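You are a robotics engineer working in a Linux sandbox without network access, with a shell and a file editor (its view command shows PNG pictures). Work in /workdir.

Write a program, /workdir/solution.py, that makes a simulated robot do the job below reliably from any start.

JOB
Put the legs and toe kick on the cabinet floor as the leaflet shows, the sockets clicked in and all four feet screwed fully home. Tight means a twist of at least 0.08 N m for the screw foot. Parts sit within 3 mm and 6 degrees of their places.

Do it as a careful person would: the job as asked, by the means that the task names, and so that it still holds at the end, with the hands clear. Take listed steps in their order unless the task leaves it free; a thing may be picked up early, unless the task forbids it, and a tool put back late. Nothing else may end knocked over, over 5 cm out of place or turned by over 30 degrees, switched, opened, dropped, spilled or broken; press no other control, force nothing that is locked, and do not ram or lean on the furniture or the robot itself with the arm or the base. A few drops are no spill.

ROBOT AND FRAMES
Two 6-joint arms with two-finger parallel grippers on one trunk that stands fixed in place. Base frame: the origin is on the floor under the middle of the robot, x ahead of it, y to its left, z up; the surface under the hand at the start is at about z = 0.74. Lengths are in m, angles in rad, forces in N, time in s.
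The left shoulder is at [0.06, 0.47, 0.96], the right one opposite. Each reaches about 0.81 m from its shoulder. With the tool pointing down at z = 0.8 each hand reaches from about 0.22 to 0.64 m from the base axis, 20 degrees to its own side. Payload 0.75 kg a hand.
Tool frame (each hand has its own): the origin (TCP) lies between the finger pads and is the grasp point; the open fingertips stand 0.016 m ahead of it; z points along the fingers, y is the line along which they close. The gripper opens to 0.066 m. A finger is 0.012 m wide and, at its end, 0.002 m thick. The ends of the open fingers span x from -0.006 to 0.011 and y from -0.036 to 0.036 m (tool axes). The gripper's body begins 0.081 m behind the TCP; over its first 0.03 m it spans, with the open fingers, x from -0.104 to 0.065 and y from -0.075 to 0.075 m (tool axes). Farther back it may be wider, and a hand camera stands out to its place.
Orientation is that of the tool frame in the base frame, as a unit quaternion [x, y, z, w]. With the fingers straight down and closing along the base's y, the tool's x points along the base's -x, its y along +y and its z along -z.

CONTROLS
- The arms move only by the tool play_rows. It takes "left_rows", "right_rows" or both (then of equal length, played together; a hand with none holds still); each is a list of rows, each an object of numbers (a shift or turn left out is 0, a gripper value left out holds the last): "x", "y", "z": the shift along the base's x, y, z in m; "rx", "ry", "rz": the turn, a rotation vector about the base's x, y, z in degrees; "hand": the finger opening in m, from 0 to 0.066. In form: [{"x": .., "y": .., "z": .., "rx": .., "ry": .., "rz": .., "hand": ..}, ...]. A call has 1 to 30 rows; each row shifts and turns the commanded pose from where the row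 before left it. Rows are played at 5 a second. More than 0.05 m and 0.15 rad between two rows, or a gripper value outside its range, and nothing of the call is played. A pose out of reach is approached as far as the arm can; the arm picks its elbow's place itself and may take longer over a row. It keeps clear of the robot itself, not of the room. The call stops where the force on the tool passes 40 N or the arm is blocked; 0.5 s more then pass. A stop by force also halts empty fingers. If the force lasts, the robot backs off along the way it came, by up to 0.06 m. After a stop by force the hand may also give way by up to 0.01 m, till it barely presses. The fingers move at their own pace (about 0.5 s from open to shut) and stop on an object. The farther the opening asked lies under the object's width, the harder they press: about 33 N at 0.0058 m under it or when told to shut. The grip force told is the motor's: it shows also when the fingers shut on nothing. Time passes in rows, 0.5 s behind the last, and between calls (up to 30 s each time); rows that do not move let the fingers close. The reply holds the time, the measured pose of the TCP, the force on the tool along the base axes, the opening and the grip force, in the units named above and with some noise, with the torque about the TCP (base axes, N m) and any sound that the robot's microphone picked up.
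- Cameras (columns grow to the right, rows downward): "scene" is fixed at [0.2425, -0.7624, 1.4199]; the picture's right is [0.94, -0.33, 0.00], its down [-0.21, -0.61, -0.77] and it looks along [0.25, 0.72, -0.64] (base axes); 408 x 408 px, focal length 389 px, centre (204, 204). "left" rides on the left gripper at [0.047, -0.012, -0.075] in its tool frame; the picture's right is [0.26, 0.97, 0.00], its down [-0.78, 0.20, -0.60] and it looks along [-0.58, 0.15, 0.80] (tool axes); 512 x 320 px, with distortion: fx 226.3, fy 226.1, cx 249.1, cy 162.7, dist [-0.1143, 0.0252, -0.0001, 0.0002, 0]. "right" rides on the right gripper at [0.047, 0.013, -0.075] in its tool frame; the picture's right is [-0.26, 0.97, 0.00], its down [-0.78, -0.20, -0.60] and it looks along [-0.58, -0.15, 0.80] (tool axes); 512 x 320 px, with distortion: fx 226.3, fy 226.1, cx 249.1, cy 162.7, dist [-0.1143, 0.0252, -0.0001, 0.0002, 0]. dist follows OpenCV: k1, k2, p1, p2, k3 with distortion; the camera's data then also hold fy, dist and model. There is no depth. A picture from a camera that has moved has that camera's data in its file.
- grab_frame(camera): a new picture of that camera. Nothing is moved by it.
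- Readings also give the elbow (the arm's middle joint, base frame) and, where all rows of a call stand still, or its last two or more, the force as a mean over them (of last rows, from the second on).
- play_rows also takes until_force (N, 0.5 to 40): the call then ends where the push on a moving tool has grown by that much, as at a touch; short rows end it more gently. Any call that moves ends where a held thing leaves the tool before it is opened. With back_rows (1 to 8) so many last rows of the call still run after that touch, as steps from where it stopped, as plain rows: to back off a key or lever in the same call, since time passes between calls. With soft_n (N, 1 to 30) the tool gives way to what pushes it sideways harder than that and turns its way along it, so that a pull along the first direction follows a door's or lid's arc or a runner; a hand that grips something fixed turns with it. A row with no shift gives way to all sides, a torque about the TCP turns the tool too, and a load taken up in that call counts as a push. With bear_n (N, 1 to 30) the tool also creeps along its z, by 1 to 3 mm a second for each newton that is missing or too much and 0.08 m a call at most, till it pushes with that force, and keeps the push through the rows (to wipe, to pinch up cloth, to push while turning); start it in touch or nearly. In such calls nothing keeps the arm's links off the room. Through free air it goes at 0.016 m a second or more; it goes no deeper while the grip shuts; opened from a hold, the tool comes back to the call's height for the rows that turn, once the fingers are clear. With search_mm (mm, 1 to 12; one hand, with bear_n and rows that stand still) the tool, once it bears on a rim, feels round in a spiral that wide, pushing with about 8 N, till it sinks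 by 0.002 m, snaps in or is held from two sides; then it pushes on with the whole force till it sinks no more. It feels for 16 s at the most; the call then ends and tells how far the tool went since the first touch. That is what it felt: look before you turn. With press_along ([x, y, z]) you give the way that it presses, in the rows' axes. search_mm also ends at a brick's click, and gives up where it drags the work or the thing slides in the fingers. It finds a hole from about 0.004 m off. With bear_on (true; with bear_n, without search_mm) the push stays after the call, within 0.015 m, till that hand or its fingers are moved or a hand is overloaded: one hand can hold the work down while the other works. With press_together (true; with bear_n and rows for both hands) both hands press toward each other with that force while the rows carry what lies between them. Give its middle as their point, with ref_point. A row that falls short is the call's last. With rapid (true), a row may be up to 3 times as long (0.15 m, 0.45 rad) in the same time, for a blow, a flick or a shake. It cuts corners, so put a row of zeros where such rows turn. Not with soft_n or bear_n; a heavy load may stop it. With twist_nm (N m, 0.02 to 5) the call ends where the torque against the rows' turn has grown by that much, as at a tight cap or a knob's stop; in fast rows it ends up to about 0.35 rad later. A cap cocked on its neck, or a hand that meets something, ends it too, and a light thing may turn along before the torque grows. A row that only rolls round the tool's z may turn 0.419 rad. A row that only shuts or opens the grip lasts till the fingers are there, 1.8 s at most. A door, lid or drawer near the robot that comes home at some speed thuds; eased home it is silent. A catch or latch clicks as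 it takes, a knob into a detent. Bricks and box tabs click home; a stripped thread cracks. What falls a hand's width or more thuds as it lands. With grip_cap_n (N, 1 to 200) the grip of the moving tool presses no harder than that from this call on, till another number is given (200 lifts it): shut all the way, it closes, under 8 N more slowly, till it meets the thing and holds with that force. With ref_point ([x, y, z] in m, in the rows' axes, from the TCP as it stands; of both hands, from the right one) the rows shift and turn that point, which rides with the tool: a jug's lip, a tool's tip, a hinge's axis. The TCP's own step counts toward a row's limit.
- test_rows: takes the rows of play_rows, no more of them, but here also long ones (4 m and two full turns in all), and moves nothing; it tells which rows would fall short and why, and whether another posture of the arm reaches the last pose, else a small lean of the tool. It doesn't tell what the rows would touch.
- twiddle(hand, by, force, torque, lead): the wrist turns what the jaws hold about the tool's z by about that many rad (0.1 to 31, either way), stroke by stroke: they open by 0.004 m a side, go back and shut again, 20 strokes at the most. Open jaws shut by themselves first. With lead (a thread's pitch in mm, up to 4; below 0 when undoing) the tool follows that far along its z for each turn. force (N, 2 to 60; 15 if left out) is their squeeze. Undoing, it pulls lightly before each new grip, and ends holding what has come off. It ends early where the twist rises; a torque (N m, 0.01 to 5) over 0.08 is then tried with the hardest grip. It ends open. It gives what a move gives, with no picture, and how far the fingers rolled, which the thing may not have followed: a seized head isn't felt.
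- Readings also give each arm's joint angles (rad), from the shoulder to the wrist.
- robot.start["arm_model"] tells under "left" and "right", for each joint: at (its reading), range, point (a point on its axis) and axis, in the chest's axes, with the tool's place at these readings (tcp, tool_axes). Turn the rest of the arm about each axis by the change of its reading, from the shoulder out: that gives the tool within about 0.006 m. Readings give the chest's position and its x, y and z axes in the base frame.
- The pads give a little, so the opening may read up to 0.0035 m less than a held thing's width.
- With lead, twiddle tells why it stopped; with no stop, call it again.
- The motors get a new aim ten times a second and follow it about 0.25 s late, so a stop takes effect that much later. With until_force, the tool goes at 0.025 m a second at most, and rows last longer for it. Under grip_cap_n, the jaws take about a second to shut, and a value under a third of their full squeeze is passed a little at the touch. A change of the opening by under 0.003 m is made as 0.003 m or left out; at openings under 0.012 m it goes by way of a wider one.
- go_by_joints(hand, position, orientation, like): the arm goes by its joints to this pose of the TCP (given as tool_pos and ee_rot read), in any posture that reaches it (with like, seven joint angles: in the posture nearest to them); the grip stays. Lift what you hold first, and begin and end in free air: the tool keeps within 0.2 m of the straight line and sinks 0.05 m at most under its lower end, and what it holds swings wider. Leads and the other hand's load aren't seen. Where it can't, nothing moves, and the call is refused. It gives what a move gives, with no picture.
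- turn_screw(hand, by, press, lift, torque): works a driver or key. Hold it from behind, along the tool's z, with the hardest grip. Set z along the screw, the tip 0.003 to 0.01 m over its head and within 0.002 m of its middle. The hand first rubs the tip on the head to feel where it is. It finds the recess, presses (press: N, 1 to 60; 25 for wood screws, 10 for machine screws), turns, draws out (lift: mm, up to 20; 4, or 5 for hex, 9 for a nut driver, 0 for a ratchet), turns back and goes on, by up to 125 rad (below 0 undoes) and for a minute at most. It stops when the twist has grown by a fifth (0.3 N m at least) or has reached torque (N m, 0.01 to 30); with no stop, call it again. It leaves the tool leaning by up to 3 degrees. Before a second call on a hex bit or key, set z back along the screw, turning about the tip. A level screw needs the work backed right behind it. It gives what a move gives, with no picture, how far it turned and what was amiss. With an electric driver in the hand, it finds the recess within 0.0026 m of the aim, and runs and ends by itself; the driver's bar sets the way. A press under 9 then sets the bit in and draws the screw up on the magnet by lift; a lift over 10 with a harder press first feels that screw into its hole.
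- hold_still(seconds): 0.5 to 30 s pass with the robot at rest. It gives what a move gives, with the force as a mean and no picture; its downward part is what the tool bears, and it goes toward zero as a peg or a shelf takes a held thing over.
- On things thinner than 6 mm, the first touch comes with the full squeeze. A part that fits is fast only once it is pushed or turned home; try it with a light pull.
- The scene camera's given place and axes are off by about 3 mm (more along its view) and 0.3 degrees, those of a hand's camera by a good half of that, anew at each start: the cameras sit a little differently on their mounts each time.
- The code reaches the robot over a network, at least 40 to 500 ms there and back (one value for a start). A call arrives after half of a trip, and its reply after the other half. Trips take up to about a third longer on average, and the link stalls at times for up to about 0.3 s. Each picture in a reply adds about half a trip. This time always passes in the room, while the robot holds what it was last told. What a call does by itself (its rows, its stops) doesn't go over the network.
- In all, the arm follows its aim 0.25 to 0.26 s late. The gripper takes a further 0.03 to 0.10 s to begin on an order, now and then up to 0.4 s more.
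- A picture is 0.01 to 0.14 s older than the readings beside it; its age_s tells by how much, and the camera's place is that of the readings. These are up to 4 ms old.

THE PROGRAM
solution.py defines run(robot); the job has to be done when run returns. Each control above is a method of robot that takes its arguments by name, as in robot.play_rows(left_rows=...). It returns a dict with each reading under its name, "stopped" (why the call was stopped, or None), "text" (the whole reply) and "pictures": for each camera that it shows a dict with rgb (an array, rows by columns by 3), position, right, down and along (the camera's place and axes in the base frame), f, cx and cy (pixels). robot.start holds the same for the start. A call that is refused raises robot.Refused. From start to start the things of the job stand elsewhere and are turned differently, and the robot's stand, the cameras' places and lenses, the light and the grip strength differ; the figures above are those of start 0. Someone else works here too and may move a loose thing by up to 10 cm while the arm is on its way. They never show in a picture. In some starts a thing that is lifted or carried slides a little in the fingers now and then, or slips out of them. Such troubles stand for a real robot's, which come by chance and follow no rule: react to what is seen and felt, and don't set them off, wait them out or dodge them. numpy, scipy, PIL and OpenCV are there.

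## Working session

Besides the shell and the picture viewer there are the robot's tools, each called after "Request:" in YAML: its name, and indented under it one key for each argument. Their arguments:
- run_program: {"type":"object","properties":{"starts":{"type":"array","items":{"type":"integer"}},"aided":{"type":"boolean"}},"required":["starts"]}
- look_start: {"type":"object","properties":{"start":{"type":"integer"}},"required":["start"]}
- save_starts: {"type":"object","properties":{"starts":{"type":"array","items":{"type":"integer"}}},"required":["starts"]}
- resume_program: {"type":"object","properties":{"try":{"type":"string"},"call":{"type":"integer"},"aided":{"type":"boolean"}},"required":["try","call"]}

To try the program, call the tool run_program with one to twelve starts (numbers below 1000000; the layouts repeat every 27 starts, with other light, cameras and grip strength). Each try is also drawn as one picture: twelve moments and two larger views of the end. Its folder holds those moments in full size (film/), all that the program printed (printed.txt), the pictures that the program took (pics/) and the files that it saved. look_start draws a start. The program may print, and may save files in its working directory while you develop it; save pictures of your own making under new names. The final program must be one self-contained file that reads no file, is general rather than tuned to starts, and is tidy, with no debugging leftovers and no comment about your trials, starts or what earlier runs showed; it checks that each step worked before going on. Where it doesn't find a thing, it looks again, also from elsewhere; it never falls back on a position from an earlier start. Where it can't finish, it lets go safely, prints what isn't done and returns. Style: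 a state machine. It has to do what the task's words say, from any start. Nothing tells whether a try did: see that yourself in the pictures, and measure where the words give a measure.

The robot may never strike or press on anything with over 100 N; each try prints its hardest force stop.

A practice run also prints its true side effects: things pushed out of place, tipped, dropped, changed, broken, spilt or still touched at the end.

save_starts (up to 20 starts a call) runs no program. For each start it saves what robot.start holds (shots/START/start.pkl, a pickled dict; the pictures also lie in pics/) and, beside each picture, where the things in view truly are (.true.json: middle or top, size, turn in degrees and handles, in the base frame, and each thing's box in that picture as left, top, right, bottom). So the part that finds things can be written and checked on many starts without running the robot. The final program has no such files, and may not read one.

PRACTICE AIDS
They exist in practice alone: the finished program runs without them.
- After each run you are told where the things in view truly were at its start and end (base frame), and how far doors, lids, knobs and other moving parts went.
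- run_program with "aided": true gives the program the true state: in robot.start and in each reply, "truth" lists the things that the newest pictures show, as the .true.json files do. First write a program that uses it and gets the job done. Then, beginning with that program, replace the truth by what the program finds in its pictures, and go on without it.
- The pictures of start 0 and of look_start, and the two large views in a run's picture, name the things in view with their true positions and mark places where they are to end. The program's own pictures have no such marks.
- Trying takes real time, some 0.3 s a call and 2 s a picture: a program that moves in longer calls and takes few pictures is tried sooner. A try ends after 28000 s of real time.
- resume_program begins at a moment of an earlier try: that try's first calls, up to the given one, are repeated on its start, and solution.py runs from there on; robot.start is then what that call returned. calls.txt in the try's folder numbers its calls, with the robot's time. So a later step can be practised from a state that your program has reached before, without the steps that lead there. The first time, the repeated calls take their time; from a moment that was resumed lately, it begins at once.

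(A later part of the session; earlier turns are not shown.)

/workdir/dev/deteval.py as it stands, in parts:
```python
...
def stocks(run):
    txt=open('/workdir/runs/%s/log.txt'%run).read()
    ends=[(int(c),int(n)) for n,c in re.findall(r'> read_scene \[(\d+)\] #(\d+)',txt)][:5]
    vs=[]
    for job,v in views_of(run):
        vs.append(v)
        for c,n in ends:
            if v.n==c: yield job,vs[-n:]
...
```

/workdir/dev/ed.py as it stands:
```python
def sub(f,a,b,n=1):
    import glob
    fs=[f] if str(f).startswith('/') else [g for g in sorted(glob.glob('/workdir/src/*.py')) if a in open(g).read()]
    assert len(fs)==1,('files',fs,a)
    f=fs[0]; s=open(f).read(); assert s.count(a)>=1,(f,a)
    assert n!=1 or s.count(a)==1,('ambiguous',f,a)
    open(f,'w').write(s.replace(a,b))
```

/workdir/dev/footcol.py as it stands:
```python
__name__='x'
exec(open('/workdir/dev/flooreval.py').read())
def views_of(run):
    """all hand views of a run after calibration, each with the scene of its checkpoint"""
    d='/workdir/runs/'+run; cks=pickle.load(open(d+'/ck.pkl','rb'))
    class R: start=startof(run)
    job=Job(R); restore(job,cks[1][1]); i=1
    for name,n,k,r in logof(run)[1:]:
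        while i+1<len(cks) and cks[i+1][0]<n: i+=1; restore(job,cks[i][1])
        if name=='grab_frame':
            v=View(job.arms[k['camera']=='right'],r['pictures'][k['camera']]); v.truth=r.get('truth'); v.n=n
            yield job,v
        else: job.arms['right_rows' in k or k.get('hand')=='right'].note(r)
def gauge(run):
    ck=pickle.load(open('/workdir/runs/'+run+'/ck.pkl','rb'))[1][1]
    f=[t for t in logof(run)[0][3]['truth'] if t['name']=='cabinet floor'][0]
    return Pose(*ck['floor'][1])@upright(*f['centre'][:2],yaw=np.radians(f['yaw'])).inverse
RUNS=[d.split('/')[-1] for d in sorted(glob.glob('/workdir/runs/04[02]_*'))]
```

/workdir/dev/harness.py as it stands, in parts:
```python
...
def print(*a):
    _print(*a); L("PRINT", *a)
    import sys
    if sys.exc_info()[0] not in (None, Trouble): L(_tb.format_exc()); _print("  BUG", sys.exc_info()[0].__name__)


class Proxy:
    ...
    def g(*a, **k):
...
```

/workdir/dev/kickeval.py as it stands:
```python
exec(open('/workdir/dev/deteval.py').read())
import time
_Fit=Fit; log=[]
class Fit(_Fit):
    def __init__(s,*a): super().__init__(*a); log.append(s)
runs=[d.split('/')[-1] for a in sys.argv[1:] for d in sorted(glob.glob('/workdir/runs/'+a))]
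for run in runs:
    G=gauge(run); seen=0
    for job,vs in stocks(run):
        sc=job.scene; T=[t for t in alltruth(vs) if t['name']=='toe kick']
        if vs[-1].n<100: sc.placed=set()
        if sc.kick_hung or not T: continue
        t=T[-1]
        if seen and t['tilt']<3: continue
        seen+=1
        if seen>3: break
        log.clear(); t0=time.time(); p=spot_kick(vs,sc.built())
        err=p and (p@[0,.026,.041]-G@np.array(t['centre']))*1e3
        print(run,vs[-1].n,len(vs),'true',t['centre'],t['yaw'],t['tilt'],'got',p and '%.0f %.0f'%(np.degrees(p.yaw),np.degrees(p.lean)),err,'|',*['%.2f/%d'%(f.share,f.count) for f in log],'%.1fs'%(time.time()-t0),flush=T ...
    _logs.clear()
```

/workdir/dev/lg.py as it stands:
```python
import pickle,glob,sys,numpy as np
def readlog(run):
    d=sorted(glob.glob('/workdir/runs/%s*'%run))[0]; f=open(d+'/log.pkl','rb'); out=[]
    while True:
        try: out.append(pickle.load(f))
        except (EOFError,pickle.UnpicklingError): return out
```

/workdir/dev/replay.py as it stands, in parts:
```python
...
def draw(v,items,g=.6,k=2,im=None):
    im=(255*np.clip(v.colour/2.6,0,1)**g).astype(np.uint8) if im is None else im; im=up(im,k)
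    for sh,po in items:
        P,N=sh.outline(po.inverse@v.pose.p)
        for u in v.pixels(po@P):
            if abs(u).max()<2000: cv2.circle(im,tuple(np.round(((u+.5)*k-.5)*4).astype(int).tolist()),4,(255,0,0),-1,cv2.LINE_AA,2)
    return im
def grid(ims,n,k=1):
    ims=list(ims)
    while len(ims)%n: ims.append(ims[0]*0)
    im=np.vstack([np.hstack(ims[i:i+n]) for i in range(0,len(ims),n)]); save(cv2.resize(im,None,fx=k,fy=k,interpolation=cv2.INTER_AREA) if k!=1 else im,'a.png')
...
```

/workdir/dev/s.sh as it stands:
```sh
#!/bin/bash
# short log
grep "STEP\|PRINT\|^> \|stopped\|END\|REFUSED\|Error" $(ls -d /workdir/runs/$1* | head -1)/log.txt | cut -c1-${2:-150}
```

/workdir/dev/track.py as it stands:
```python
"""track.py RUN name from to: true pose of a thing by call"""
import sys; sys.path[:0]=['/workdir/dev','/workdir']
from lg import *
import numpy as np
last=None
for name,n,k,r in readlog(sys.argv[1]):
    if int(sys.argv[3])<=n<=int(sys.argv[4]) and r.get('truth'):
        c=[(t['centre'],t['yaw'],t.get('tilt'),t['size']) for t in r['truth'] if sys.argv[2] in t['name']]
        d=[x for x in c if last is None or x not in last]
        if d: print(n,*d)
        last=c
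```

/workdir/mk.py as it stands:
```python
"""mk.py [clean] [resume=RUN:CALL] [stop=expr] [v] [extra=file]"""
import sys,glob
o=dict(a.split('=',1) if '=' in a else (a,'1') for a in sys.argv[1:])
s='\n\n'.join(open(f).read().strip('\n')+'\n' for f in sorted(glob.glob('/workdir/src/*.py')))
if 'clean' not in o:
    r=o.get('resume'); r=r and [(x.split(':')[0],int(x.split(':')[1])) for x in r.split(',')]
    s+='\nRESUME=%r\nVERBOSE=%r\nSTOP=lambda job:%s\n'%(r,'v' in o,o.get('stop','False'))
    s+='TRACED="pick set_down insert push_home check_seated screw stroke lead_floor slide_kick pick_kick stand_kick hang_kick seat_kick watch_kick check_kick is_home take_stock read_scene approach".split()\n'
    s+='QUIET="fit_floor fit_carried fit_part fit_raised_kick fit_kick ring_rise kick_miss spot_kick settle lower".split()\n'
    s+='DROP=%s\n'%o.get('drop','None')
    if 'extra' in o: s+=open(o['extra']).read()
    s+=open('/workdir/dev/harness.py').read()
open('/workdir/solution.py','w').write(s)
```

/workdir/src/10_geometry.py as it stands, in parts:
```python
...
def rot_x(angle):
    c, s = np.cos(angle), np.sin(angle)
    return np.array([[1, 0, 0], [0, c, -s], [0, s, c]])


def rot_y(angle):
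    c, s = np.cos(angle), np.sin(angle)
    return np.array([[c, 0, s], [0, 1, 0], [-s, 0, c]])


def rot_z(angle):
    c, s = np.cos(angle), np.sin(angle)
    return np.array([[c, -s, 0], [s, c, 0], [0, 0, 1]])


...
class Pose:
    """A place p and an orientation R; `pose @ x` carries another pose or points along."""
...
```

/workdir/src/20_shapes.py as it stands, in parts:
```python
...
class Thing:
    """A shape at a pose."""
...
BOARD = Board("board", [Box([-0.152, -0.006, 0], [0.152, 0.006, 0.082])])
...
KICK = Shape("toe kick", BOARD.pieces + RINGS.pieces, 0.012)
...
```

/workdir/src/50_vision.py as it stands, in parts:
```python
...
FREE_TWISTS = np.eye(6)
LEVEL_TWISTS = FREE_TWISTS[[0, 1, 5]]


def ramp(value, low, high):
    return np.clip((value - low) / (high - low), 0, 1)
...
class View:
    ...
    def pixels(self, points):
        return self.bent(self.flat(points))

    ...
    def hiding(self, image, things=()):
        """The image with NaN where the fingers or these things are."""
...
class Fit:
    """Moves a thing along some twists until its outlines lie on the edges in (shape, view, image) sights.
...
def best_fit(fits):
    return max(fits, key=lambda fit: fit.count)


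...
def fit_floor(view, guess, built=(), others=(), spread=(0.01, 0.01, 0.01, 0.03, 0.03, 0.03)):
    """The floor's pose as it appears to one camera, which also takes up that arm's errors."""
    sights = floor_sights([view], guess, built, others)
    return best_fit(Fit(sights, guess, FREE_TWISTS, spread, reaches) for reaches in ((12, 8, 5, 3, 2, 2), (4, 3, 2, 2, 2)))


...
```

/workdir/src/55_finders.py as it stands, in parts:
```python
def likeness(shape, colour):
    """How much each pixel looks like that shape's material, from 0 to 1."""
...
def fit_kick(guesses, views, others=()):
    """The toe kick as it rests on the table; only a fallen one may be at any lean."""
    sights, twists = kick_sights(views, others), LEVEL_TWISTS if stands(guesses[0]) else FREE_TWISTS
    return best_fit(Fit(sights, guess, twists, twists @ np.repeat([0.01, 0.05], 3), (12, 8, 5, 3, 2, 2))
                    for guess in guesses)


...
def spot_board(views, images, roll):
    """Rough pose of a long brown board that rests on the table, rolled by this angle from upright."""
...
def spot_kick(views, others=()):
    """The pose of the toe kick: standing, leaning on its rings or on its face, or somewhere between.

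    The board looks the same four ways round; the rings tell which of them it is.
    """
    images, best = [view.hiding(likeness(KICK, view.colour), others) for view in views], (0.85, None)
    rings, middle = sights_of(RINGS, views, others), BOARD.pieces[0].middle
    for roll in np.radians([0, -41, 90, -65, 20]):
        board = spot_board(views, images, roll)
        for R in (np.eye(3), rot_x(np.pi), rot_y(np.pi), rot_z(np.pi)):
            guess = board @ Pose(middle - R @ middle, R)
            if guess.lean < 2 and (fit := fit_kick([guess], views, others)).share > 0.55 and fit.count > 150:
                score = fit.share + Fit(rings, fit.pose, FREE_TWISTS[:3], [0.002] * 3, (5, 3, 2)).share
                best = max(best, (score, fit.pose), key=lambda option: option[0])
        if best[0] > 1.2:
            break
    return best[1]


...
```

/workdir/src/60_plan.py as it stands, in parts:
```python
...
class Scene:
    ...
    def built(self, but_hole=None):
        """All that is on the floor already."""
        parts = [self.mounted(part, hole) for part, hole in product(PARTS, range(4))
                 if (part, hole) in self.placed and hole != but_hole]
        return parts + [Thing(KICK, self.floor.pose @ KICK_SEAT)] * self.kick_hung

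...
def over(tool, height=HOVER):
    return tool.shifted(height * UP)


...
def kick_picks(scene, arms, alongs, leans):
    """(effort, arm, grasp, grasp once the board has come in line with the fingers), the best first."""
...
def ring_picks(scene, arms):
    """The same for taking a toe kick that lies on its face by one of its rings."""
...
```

Request:
resume_program:
  try: "044_start51"
  call: 421
  aided: true

```text
start 51: the program ran to its end; ended at 1584 s after 204 calls; force stops 1, the hardest at 40 N; side effects: none; picture: runs/051_start51/film.png
truly, at the start (base frame, m): cabinet floor middle [0.413, -0.007, 0.749], turned -86.0 degrees; cabinet leg middle [0.529, 0.286, 0.782], turned 62.0 degrees; cabinet leg middle [0.688, 0.039, 0.782], turned -141.0 degrees; cabinet leg middle [0.489, -0.337, 0.782], turned 41.0 degrees; cabinet leg middle [0.585, -0.349, 0.782], turned 115.0 degrees; toe kick middle [0.621, -0.03, 0.781], turned -90.0 degrees; leg socket middle [0.548, 0.367, 0.76], turned -142.0 degrees; leg socket middle [0.357, 0.217, 0.76], turned -57.0 degrees; leg socket middle [0.374, 0.418, 0.76], turned 45.0 degrees; leg socket middle [0.322, 0.326, 0.76], turned -83.0 degrees; screw foot middle [0.337, -0.359, 0.757], turned 91.0 degrees; screw foot middle [0.559, -0.229, 0.757], turned 16.0 degrees; screw foot middle [0.463, -0.446, 0.757], turned 96.0 degrees; screw foot middle [0.426, -0.23, 0.757], turned 107.0 degrees
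truly, at the end (base frame, m): cabinet floor middle [0.368, 0.008, 0.749], turned -81.0 degrees; cabinet leg middle [0.429, 0.13, 0.806], turned -34.0 degrees; cabinet leg middle [0.301, 0.109, 0.806], turned -29.0 degrees; cabinet leg middle [0.464, -0.088, 0.806], turned 157.0 degrees; cabinet leg middle [0.337, -0.109, 0.806], turned 169.0 degrees; toe kick middle [0.309, -0.001, 0.799], turned -81.0 degrees; leg socket middle [0.429, 0.13, 0.768], turned 172.0 degrees; leg socket middle [0.301, 0.109, 0.768], turned -77.0 degrees; leg socket middle [0.465, -0.087, 0.768], turned 63.0 degrees; leg socket middle [0.336, -0.108, 0.768], turned -107.0 degrees; screw foot middle [0.337, -0.359, 0.757], turned 91.0 degrees; screw foot middle [0.497, -0.251, 0.757], turned 15.0 degrees; screw foot middle [0.463, -0.446, 0.757], turned 96.0 degrees; screw foot middle [0.426, -0.23, 0.757], turned 107.0 degrees
KICK: the toe kick is not where it was
KICK: the toe kick slipped out of the right hand
troubles 2 calls 625
```

Request:
resume_program:
  try: "044_start53"
  call: 356
  aided: true

```text
start 53: the program ran to its end; ended at 1518 s after 198 calls; force stops 0; side effects: none; picture: runs/052_start53/film.png
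truly, at the start (base frame, m): cabinet floor middle [0.406, -0.077, 0.749], turned -92.0 degrees; cabinet leg middle [0.312, 0.144, 0.782], turned 88.0 degrees; cabinet leg middle [0.371, 0.175, 0.782], turned 11.0 degrees; cabinet leg middle [0.613, -0.278, 0.782], turned -2.0 degrees; cabinet leg middle [0.535, -0.371, 0.782], turned 112.0 degrees; toe kick middle [0.639, 0.01, 0.781], turned 87.0 degrees; leg socket middle [0.464, 0.178, 0.76], turned 96.0 degrees; leg socket middle [0.372, 0.297, 0.76], turned -151.0 degrees; leg socket middle [0.724, 0.242, 0.76], turned 17.0 degrees; leg socket middle [0.536, 0.298, 0.76], turned 68.0 degrees; screw foot middle [0.398, -0.535, 0.757], turned 13.0 degrees; screw foot middle [0.407, -0.399, 0.757], turned -15.0 degrees; screw foot middle [0.486, -0.3, 0.757], turned -72.0 degrees; screw foot middle [0.345, -0.29, 0.757], turned -146.0 degrees
truly, at the end (base frame, m): cabinet floor middle [0.34, -0.055, 0.749], turned -83.0 degrees; cabinet leg middle [0.278, 0.049, 0.806], turned 37.0 degrees; cabinet leg middle [0.406, 0.063, 0.806], turned -52.0 degrees; cabinet leg middle [0.303, -0.17, 0.806], turned 52.0 degrees; cabinet leg middle [0.432, -0.155, 0.806], turned -129.0 degrees; toe kick middle [0.623, -0.301, 0.781], turned 84.0 degrees; leg socket middle [0.277, 0.048, 0.768], turned 86.0 degrees; leg socket middle [0.302, -0.17, 0.768], turned -177.0 degrees; leg socket middle [0.406, 0.063, 0.768], turned 31.0 degrees; leg socket middle [0.432, -0.155, 0.768], turned 97.0 degrees; screw foot middle [0.398, -0.535, 0.757], turned 13.0 degrees; screw foot middle [0.407, -0.399, 0.757], turned -15.0 degrees; screw foot middle [0.486, -0.3, 0.757], turned -72.0 degrees; screw foot middle [0.345, -0.29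, 0.757], turned -146.0 degrees; leaflet middle [0.836, -0.159, 0.873], turned -96.0 degrees
KICK: the toe kick slipped out of the right hand
KICK: the toe kick is not where it was
KICK: the toe kick is not where it was
KICK: the toe kick is not where it was
KICK: the toe kick is not where it was
KICK: the toe kick is not where it was
troubles 6 calls 554
```

```bash
cd /workdir && for r in 046_start29 047_start38 048_start43 049_start44 050_start48 051_start51 052_start53; do n=$(grep "STEP RECOVER" runs/$r/log.txt | tail -1 | awk '{print $4}'); [ $r = 052_start53 -o $r = 049_start44 ] && n=$(grep "STEP RECOVER" runs/$r/log.txt | head -1 | awk '{print $4}'); echo $r $n $(python dev/track.py $r "toe kick" $n $((n+25)) | tail -1| cut -c1-50) $(grep "=spot_kick" runs/$r/log.txt | tail -1); done; python dev/track.py 048_start43 "screw foot" 360 600 | cut -c1-150 | tail -5; dev/s.sh 052_start53 | head -14;  grep "=fit_kick" runs/052_start53/log.txt | sed -n 5,22p
```

```text
046_start29 397 397 ([0.672, -0.268, 0.781], -90.0, 0, [0.304, 0.0 =spot_kick#431 <[ 644.6 -270.5 740. ] y-90.3 l0.0>
047_start38 358 361 ([0.565, -0.313, 0.781], -61.0, 0, [0.304, 0.0 =spot_kick#390 <[ 542.5 -325.2 740. ] y-60.6 l0.0>
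048_start43 370 370 ([0.61, -0.284, 0.765], -86.0, 31, [0.304, 0.0 =spot_kick#402 <[ 569.7 -279.2 743.3] y-85.2 l30.1>
049_start44 452 452 ([0.71, -0.112, 0.784], -87.0, 76, [0.304, 0.0 =spot_kick#764 None
050_start48 340 340 ([0.591, -0.27, 0.781], 92.0, 0, [0.304, 0.064 =spot_kick#373 <[ 616.5 -263. 740. ] y93.0 l0.0>
051_start51 506 509 ([0.611, -0.299, 0.758], -83.0, 41, [0.304, 0. =spot_kick#540 <[ 573.9 -304.4 743.1] y-82.9 l39.9>
052_start53 380 380 ([0.623, -0.301, 0.781], 84.0, 0, [0.304, 0.06 =spot_kick#550 <[ 651.7 -308.9 740. ] y83.9 l0.0>
360 ([0.324, -0.335, 0.757], 121.0, 0, [0.048, 0.048, 0.034]) ([0.317, -0.521, 0.757], -104.0, 0, [0.048, 0.048, 0.034]) ([0.419, -0.389, 0.757], -165
370 ([0.48, -0.425, 0.759], 78.0, 54, [0.048, 0.048, 0.034])
371 ([0.489, -0.449, 0.759], 27.0, 54, [0.048, 0.048, 0.034])
372 ([0.491, -0.451, 0.759], 17.0, 54, [0.048, 0.048, 0.034])
PRINT resume ('044_start53', 356) 0.002545207879911815
STEP KICK call 356 t0 cpu0
> slide_kick R <[-147.     0.    66.7] y-166.3 l38.3> <[-147.    0.   70.] y180.0 l30.0> [33] #356
STEP KICK call 369 t895 cpu1
> pick_kick R <[ 0.   0.  69.9] y2.9 l30.4> <[ 0.   0.  69.9] y2.9 l30.4> #369
> stand_kick R <[ 595. -420.  740.] y90.0 l0.0> #379
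  PRINT forced drop
PRINT KICK: the toe kick slipped out of the right hand
STEP RECOVER call 380 t928 cpu3
> take_stock #384
STEP KICK call 414 t1037 cpu7
> pick_kick R <[ 0.   0.  69.9] y2.9 l30.4> <[ 0.   0.  69.9] y2.9 l30.4> #414
PRINT KICK: the toe kick is not where it was
STEP RECOVER call 418 t1056 cpu9
  =fit_kick#372 <[ 650.9 -307.9  740. ] y85.4 l0.0> share 0.94 n 262
  =fit_kick#372 <[ 650.9 -308.   740. ] y85.4 l0.0> share 0.92 n 257
  =fit_kick#375 <[ 651.  -308.9  740. ] y85.1 l0.0> share 0.88 n 230
  =fit_kick#375 <[ 651.  -308.3  740. ] y85.2 l0.0> share 0.89 n 483
      =fit_kick#414 <[ 651.7 -308.9  740. ] y83.9 l0.0> share 0.87 n 1688
      =fit_kick#414 <[ 651.6 -308.6  740. ] y-96.0 l0.0> share 0.72 n 1235
  =fit_kick#418 <[ 655.1 -310.2  740. ] y82.4 l0.0> share 0.44 n 126
      =fit_kick#448 <[ 651.6 -308.7  740. ] y83.9 l0.0> share 0.88 n 1701
      =fit_kick#448 <[ 651.6 -308.5  740. ] y-96.1 l0.0> share 0.71 n 1218
  =fit_kick#452 <[ 657.1 -311.2  740. ] y81.4 l0.0> share 0.48 n 136
      =fit_kick#482 <[ 651.7 -308.9  740. ] y83.9 l0.0> share 0.84 n 1634
      =fit_kick#482 <[ 651.7 -308.5  740. ] y-96.1 l0.0> share 0.70 n 1207
  =fit_kick#486 <[ 657.4 -311.4  740. ] y81.4 l0.0> share 0.47 n 133
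      =fit_kick#516 <[ 651.7 -308.8  740. ] y83.9 l0.0> share 0.85 n 1666
      =fit_kick#516 <[ 651.6 -308.3  740. ] y-96.1 l0.0> share 0.70 n 1209
  =fit_kick#520 <[ 657.3 -311.4  740. ] y81.3 l0.0> share 0.50 n 141
      =fit_kick#550 <[ 651.7 -308.9  740. ] y83.9 l0.0> share 0.85 n 1656
      =fit_kick#550 <[ 651.7 -308.7  740. ] y-96.1 l0.0> share 0.71 n 1228
```

```bash
cd /workdir && python - <<'E'
exec(open('/workdir/dev/ed.py').read())
sub(0,'''    return best_fit(Fit(sights, guess, twists, twists @ np.repeat([0.01, 0.05], 3), (12, 8, 5, 3, 2, 2))
                    for guess in guesses)''','''    return best_fit(Fit(sights, guess, twists, twists @ np.repeat([0.01, 0.05], 3), reaches)
                    for guess, reaches in product(guesses, WIDE_AND_NARROW))''')
sub(0,'for reaches in ((12, 8, 5, 3, 2, 2), (4, 3, 2, 2, 2)))','for reaches in WIDE_AND_NARROW)')
sub(0,'''LEVEL_TWISTS = FREE_TWISTS[[0, 1, 5]]
''','''LEVEL_TWISTS = FREE_TWISTS[[0, 1, 5]]
# Pixels within which edges are sought, round by round; a wide search may catch on a neighbour's edge.
WIDE_AND_NARROW = ((12, 8, 5, 3, 2, 2), (4, 3, 2, 2, 2))
''')
E
cat > /tmp/a.py <<'E'
exec(open('/workdir/dev/deteval.py').read())
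for c in (418,452):
    job,v=at('052_start53',c); sc=job.scene; print(fmt(fit_kick([sc.kick.pose],[v],sc.built()+sc.loose)))
run='049_start44'
for job,vs in stocks(run): break
sc=job.scene
_fk=fit_kick
def fit_kick(g,*a):
    f=_fk(g,*a); print(fmt(g[0]),'->',fmt(f)); return f
p=spot_kick(vs,sc.built())
ims=[]
for v in vs:
    u=v.pixels(np.array([.71,-.112,.784]))
    if 0<u[0]<512 and 0<u[1]<320: ims.append(draw(v,[],k=1))
grid(ims[:6],3)
E
python /tmp/a.py; grep -A14 "^> pick_kick" runs/049_start44/log.txt | tail -3 | cut -c1-150; grep -B3 -A3 "forced drop" runs/049_start44/log.txt | cut -c1-150
```

```text
<[ 651.9 -308.8  740. ] y84.2 l0.0> share 0.96 n 265
<[ 651.9 -308.4  740. ] y84.2 l0.0> share 0.95 n 263
<[ 684. -116.  740.] y93.0 l0.0> -> <[ 682.  -114.4  740. ] y92.4 l0.0> share 0.31 n 466
<[ 684. -116.  740.] y-87.0 l0.0> -> <[ 681.9 -114.3  740. ] y-87.3 l0.0> share 0.37 n 485
<[ 700.  -112.   743.9] y93.0 l41.0> -> <[ 716.7 -106.6  721.1] y97.3 l49.1> share 0.37 n 599
<[ 700.  -112.   743.9] y-87.0 l41.0> -> <[ 707.  -112.2  733.6] y-86.2 l41.2> share 0.48 n 750
<[ 664. -116.  746.] y96.0 l90.0> -> <[ 657.  -117.4  757.1] y96.2 l88.6> share 0.50 n 762
<[ 745.6 -107.4  746. ] y96.0 l90.0> -> <[ 742.8 -109.3  749.6] y94.7 l86.9> share 0.48 n 618
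<[ 745.6 -107.4  746. ] y-84.0 l90.0> -> <[ 740.4 -109.   750.8] y-84.3 l87.2> share 0.48 n 760
<[ 664. -116.  746.] y-84.0 l90.0> -> <[ 659.6 -116.8  752.9] y-84.2 l88.2> share 0.51 n 622
<[ 696.  -112.   745.4] y96.0 l65.0> -> <[ 701.9 -106.9  712.5] y100.9 l44.5> share 0.30 n 523
<[ 696.  -112.   745.4] y-84.0 l65.0> -> <[ 704.2 -110.1  718.6] y-80.7 l47.9> share 0.39 n 648
<[ 680.  -116.   742.1] y-84.0 l20.0> -> <[ 679.7 -113.5  739.4] y-84.5 l18.5> share 0.45 n 686
<[ 680.  -116.   742.1] y96.0 l20.0> -> <[ 677.3 -114.4  745.8] y95.7 l19.6> share 0.29 n 486
  #450 t1079 r 4  p [ 696.8 -154.5  799.2] F [-18.2  -7.2   5.3] M [-24. -16.  16.] o12.1 
  #451 t1081 r 6  p [ 692.7 -156.1  832.2] F [ -4.7  -0.8 -12. ] M [  6. -27.  -7.] o11.5 
> stand_kick R <[ 565. -300.  740.] y-75.0 l0.0> #451
  #450 t1079 r 4  p [ 696.8 -154.5  799.2] F [-18.2  -7.2   5.3] M [-24. -16.  16.] o12.1 
  #451 t1081 r 6  p [ 692.7 -156.1  832.2] F [ -4.7  -0.8 -12. ] M [  6. -27.  -7.] o11.5 
> stand_kick R <[ 565. -300.  740.] y-75.0 l0.0> #451
  PRINT forced drop
  #452 t1083 r 9  p [ 681.5 -195.3  842.9] F [29.4 11.7 -6.1] M [  0. -33. -11.] o0.0 dropped
PRINT KICK: the toe kick slipped out of the right hand
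STEP RECOVER call 452 t1083 cpu2
```

View /workdir/v/a.png

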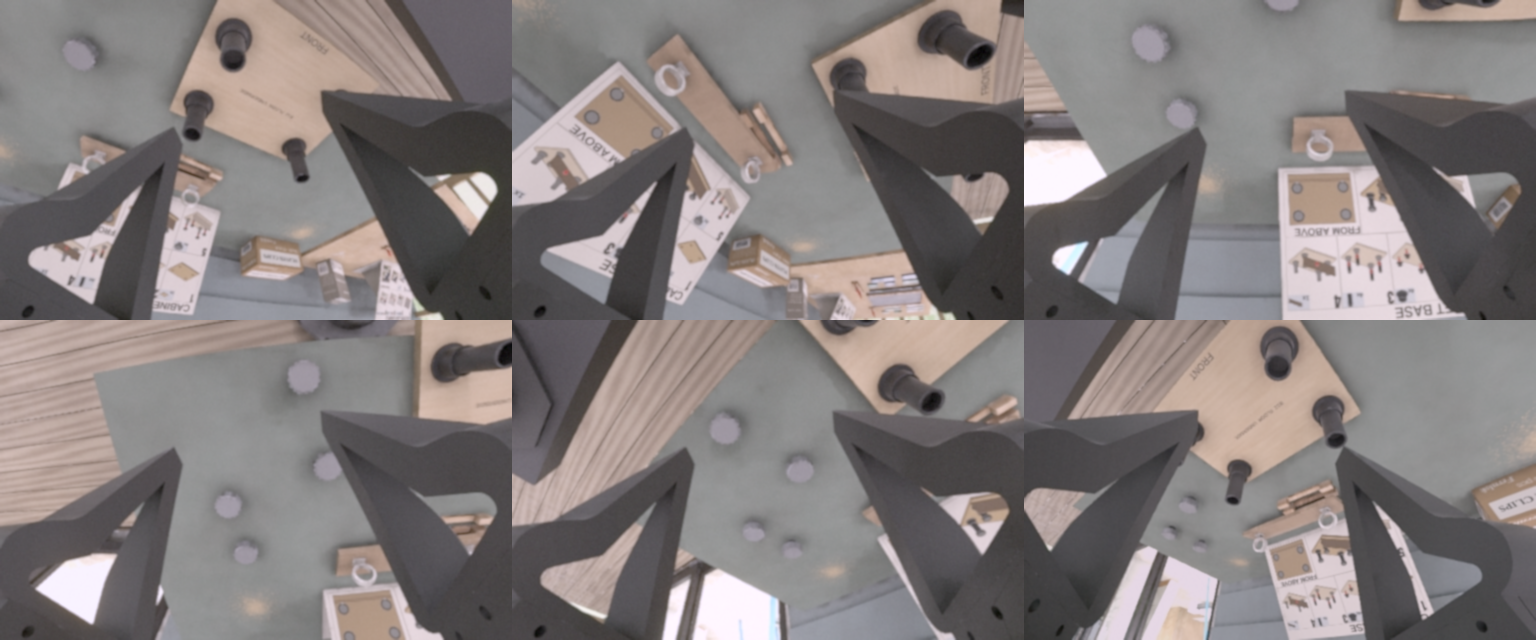

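```bash
cd /workdir && cat > /tmp/a.py <<'E'
exec(open('/workdir/dev/deteval.py').read())
import time
run='049_start44'; G=gauge(run)
for job,vs in stocks(run): break
sc=job.scene; o=sc.built()
true=Pose(G@np.array([.71,-.112,.784]),rot_z(np.radians(-87))@rot_x(np.radians(76)))@Pose([0,-.026,-.041])
print(fmt(true),fmt(fit_kick([true],vs,o)))
images=[view.hiding(likeness(KICK, view.colour), o) for view in vs]; middle=BOARD.pieces[0].middle
for roll in (90,70,-65,-75):
    board=spot_board(vs,images,np.radians(roll))
    for R in (np.eye(3), rot_x(np.pi), rot_y(np.pi), rot_z(np.pi)):
        g=board@Pose(middle-R@middle,R)
        if g.lean<2:
            f=fit_kick([g],vs,o); f2=fit_kick([f.pose],vs,o); f3=fit_kick([over(g,.012)],vs,o)
            print(roll,fmt(g),'->',fmt(f),'%.2f %.2f'%(f2.share,f3.share))
sc.kick=Thing(KICK,fit_kick([true],vs,o).pose)
sc.loose=[t for t in sc.loose]
t=time.time(); P=ring_picks(sc,job.arms); print(len(P),[(round(p[0],1),p[1].name,fmt(p[2])) for p in P[:4]],time.time()-t)
P=kick_picks(sc,job.arms,(0,.025,.045,.06),(0, 5, 12, 18, 25, 32, 40)); print(len(P),[(round(p[0],1),p[1].name,fmt(p[2])) for p in P[:4]])
E
python /tmp/a.py
```

```text
<[ 745.2 -111.2  748.9] y-87.0 l76.0> <[ 743.7 -110.7  748.8] y-86.7 l75.7> share 0.83 n 1233
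90 <[ 664. -116.  746.] y96.0 l90.0> -> <[ 657.  -117.4  757.1] y96.2 l88.6> share 0.50 n 762 0.56 0.52
90 <[ 745.6 -107.4  746. ] y96.0 l90.0> -> <[ 742.8 -109.3  749.6] y94.7 l86.9> share 0.48 n 618 0.58 0.43
90 <[ 745.6 -107.4  746. ] y-84.0 l90.0> -> <[ 740.4 -109.   750.8] y-84.3 l87.2> share 0.48 n 760 0.58 0.65
90 <[ 664. -116.  746.] y-84.0 l90.0> -> <[ 659.6 -116.8  752.9] y-84.2 l88.2> share 0.51 n 622 0.57 0.48
70 <[ 700.  -112.   745.6] y-84.0 l70.0> -> <[ 708.3 -111.2  721.7] y-81.3 l51.8> share 0.39 n 644 0.40 0.49
70 <[ 623.4 -120.1  773.7] y-84.0 l70.0> -> <[ 648.9 -119.4  762.6] y-79.6 l55.5> share 0.31 n 497 0.31 0.38
70 <[ 623.4 -120.1  773.7] y96.0 l70.0> -> <[ 643.5 -118.9  773.3] y97.6 l55.3> share 0.40 n 659 0.40 0.46
70 <[ 700.  -112.   745.6] y96.0 l70.0> -> <[ 709.5 -106.9  713.4] y100.1 l50.0> share 0.32 n 576 0.33 0.30
-65 <[ 696.  -112.   745.4] y96.0 l65.0> -> <[ 701.9 -106.9  712.5] y100.9 l44.5> share 0.30 n 523 0.32 0.32
-65 <[ 696.  -112.   745.4] y-84.0 l65.0> -> <[ 704.2 -110.1  718.6] y-80.7 l47.9> share 0.39 n 648 0.40 0.45
-75 <[ 700.  -104.   745.8] y96.0 l75.0> -> <[ 715.9 -105.6  717.1] y99.7 l56.9> share 0.31 n 536 0.34 0.33
-75 <[ 621.2 -112.3  767. ] y96.0 l75.0> -> <[ 642.7 -119.   773.4] y97.4 l56.1> share 0.39 n 655 0.40 0.43
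-75 <[ 621.2 -112.3  767. ] y-84.0 l75.0> -> <[ 648.1 -119.1  761.9] y-80.2 l56.5> share 0.32 n 506 0.36 0.39
-75 <[ 700.  -104.   745.8] y-84.0 l75.0> -> <[ 712.9 -111.5  727.8] y-81.6 l57.3> share 0.38 n 608 0.44 0.49
6 [(np.float64(1.0), 'right', '<[110.   36.5  51. ] y-90.0 l30.0>'), (np.float64(1.1), 'right', '<[110.   36.5  51. ] y90.0 l30.0>'), (np.float64(2.0), 'right', '<[110.   36.5  51. ] y-105.0 l30.0>'), (np.float64(2.2), 'right', '<[110.   36.5  51. ] y75.0 l30.0>')] 0.039347171783447266
0 []
```

```bash
cd /workdir && python - <<'E'
exec(open('/workdir/dev/ed.py').read())
sub(0,'''            if guess.lean < 2 and (fit := fit_kick([guess], views, others)).share > 0.55 and fit.count > 150:
''','''            if guess.lean > 2:
                continue
            if roll:   # a fallen one may also lie with an edge on something
                guess = fit_kick([guess, over(guess, 0.012)], views, others).pose
            fit = fit_kick([guess], views, others)
            if fit.share > 0.55 and fit.count > 150:
''')
E
timeout 570 python dev/kickeval.py 049_start44 045_start28 048_start43 051_start51 2>&1 | tail -40 | sed 's/|.* / /' | cut -c1-190; python mk.py v resume=049_start44:452,052_start53:380 "stop=job.troubles>5 or job.scene.kick_down"
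```

```text
049_start44 485 12 true [0.71, -0.112, 0.784] -87.0 76 got -87 76 [-1.3 -0.3  0.2]  10.5s
049_start44 516 22 true [0.71, -0.112, 0.784] -87.0 76 got -86 76 [-1.2 -0.3 -0. ]  16.1s
049_start44 547 12 true [0.71, -0.112, 0.784] -87.0 76 got -87 76 [-1.4 -0.3  0.4]  10.9s
045_start28 416 12 true [0.635, 0.173, 0.766] -88.0 43 got -87 42 [-0.1 -0.9  0.4]  5.5s
045_start28 476 12 true [0.634, 0.173, 0.778] -90.0 26 got -89 26 [-0.  -1.6  0. ]  5.6s
045_start28 530 12 true [0.634, 0.172, 0.779] -90.0 23 got -90 23 [-0.8 -0.6  0.8]  5.8s
048_start43 402 12 true [0.61, -0.284, 0.765] -86.0 31 got -85 30 [-0.8 -1.5  0.7]  5.6s
051_start51 459 12 true [0.575, -0.303, 0.758] -83.0 41 got -83 40 [-0.4 -0.2 -0.2]  5.6s
051_start51 490 22 true [0.575, -0.303, 0.758] -83.0 41 got -83 40 [-0.4 -0.2  0.3]  8.1s
051_start51 540 12 true [0.611, -0.299, 0.758] -83.0 41 got -83 40 [ 0.5 -0.8 -0.2]  5.5s
```

Request:
resume_program:
  try: "049_start44"
  call: 452
  aided: true

```text
start 44: the program ran to its end; ended at 1600 s after 173 calls; force stops 0; side effects: none; picture: runs/053_start44/film.png
truly, at the start (base frame, m): cabinet floor middle [0.485, -0.049, 0.749], turned -91.0 degrees; cabinet leg middle [0.462, 0.164, 0.782], turned 18.0 degrees; cabinet leg middle [0.398, 0.169, 0.782], turned 21.0 degrees; cabinet leg middle [0.36, -0.461, 0.782], turned -175.0 degrees; cabinet leg middle [0.575, -0.341, 0.782], turned -122.0 degrees; toe kick middle [0.716, -0.093, 0.781], turned -83.0 degrees; leg socket middle [0.722, 0.288, 0.76], turned 101.0 degrees; leg socket middle [0.611, 0.384, 0.76], turned 167.0 degrees; leg socket middle [0.558, 0.209, 0.76], turned 95.0 degrees; leg socket middle [0.486, 0.405, 0.76], turned -153.0 degrees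; screw foot middle [0.352, -0.331, 0.757], turned -109.0 degrees; screw foot middle [0.493, -0.295, 0.757], turned -175.0 degrees; screw foot middle [0.554, -0.47, 0.757], turned 0.0 degrees; screw foot middle [0.665, -0.45, 0.757], turned 24.0 degrees
truly, at the end (base frame, m): cabinet floor middle [0.385, 0.004, 0.749], turned -85.0 degrees; cabinet leg middle [0.455, 0.121, 0.806], turned -16.0 degrees; cabinet leg middle [0.325, 0.11, 0.806], turned 56.0 degrees; cabinet leg middle [0.345, -0.11, 0.806], turned -110.0 degrees; cabinet leg middle [0.474, -0.098, 0.806], turned -5.0 degrees; toe kick middle [0.325, -0.001, 0.799], turned -85.0 degrees; leg socket middle [0.474, -0.098, 0.768], turned 48.0 degrees; leg socket middle [0.455, 0.121, 0.768], turned 57.0 degrees; leg socket middle [0.325, 0.109, 0.768], turned 66.0 degrees; leg socket middle [0.345, -0.11, 0.768], turned 168.0 degrees; screw foot middle [0.352, -0.331, 0.757], turned -109.0 degrees; screw foot middle [0.493, -0.295, 0.757], turned -175.0 degrees; screw foot middle [0.554, -0.47, 0.757], turned 0.0 degrees; screw foot middle [0.665, -0.45, 0.757], turned 24.0 degrees
KICK: the toe kick is not where it was
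troubles 1 calls 625
```

```bash
cd /workdir && dev/s.sh 053_start44 170; python dev/track.py 053_start44 "toe kick" 452 580 | cut -c1-50 | head -24
```

```text
PRINT resume ('049_start44', 452) 0.003625657829663065
STEP RECOVER call 452 t0 cpu0
> take_stock #456
STEP KICK call 485 t1181 cpu12
> pick_kick R <[110.   36.5  51. ] y-90.0 l30.0> <[110.   36.5  51. ] y-90.0 l30.0> #485
> stand_kick R <[ 430. -330.  740.] y-90.0 l0.0> #496
STEP KICK call 508 t1251 cpu15
> pick_kick R <[ 0.  0. 70.] y-0.0 l0.0> <[ 0.  0. 70.] y-0.0 l0.0> #508
PRINT KICK: the toe kick is not where it was
STEP RECOVER call 510 t1258 cpu15
> take_stock #512
STEP KICK call 571 t1467 cpu32
> pick_kick R <[ 0.  0. 70.] y-0.0 l0.0> <[ 0.  0. 70.] y-0.0 l0.0> #571
> hang_kick R #581
STEP KICK call 620 t1585 cpu34
> check_kick #620
STEP FEET call 625 t1600 cpu34
END call 625 t1600 cpu34
452 ([0.71, -0.112, 0.784], -87.0, 76, [0.304, 0.0
495 ([0.71, -0.113, 0.784], -87.0, 75, [0.304, 0.0
496 ([0.707, -0.116, 0.818], -87.0, 75, [0.304, 0.
497 ([0.459, -0.332, 0.887], -88.0, 15, [0.304, 0.
498 ([0.461, -0.333, 0.84], -89.0, 15, [0.304, 0.0
499 ([0.453, -0.332, 0.796], -87.0, 13, [0.304, 0.
500 ([0.453, -0.331, 0.793], -87.0, 13, [0.304, 0.
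501 ([0.454, -0.331, 0.791], -88.0, 13, [0.304, 0.
502 ([0.454, -0.331, 0.789], -88.0, 13, [0.304, 0.
503 ([0.455, -0.331, 0.787], -88.0, 12, [0.304, 0.
504 ([0.455, -0.331, 0.784], -88.0, 5, [0.304, 0.0
505 ([0.453, -0.331, 0.781], -88.0, 0, [0.304, 0.0
506 ([0.452, -0.331, 0.777], -88.0, 9, [0.304, 0.0
507 ([0.451, -0.333, 0.758], -95.0, 41, [0.304, 0.
508 ([0.442, -0.334, 0.758], -97.0, 41, [0.304, 0.
580 ([0.441, -0.333, 0.758], -97.0, 41, [0.304, 0.
```

```bash
cd /workdir && rm -rf src_bak4 && cp -r src src_bak4 && python mk.py v "stop=job.troubles>7" && df -h /workdir | tail -1
```

```text
/dev/vda        252G  8.1G   74G  10% /
```

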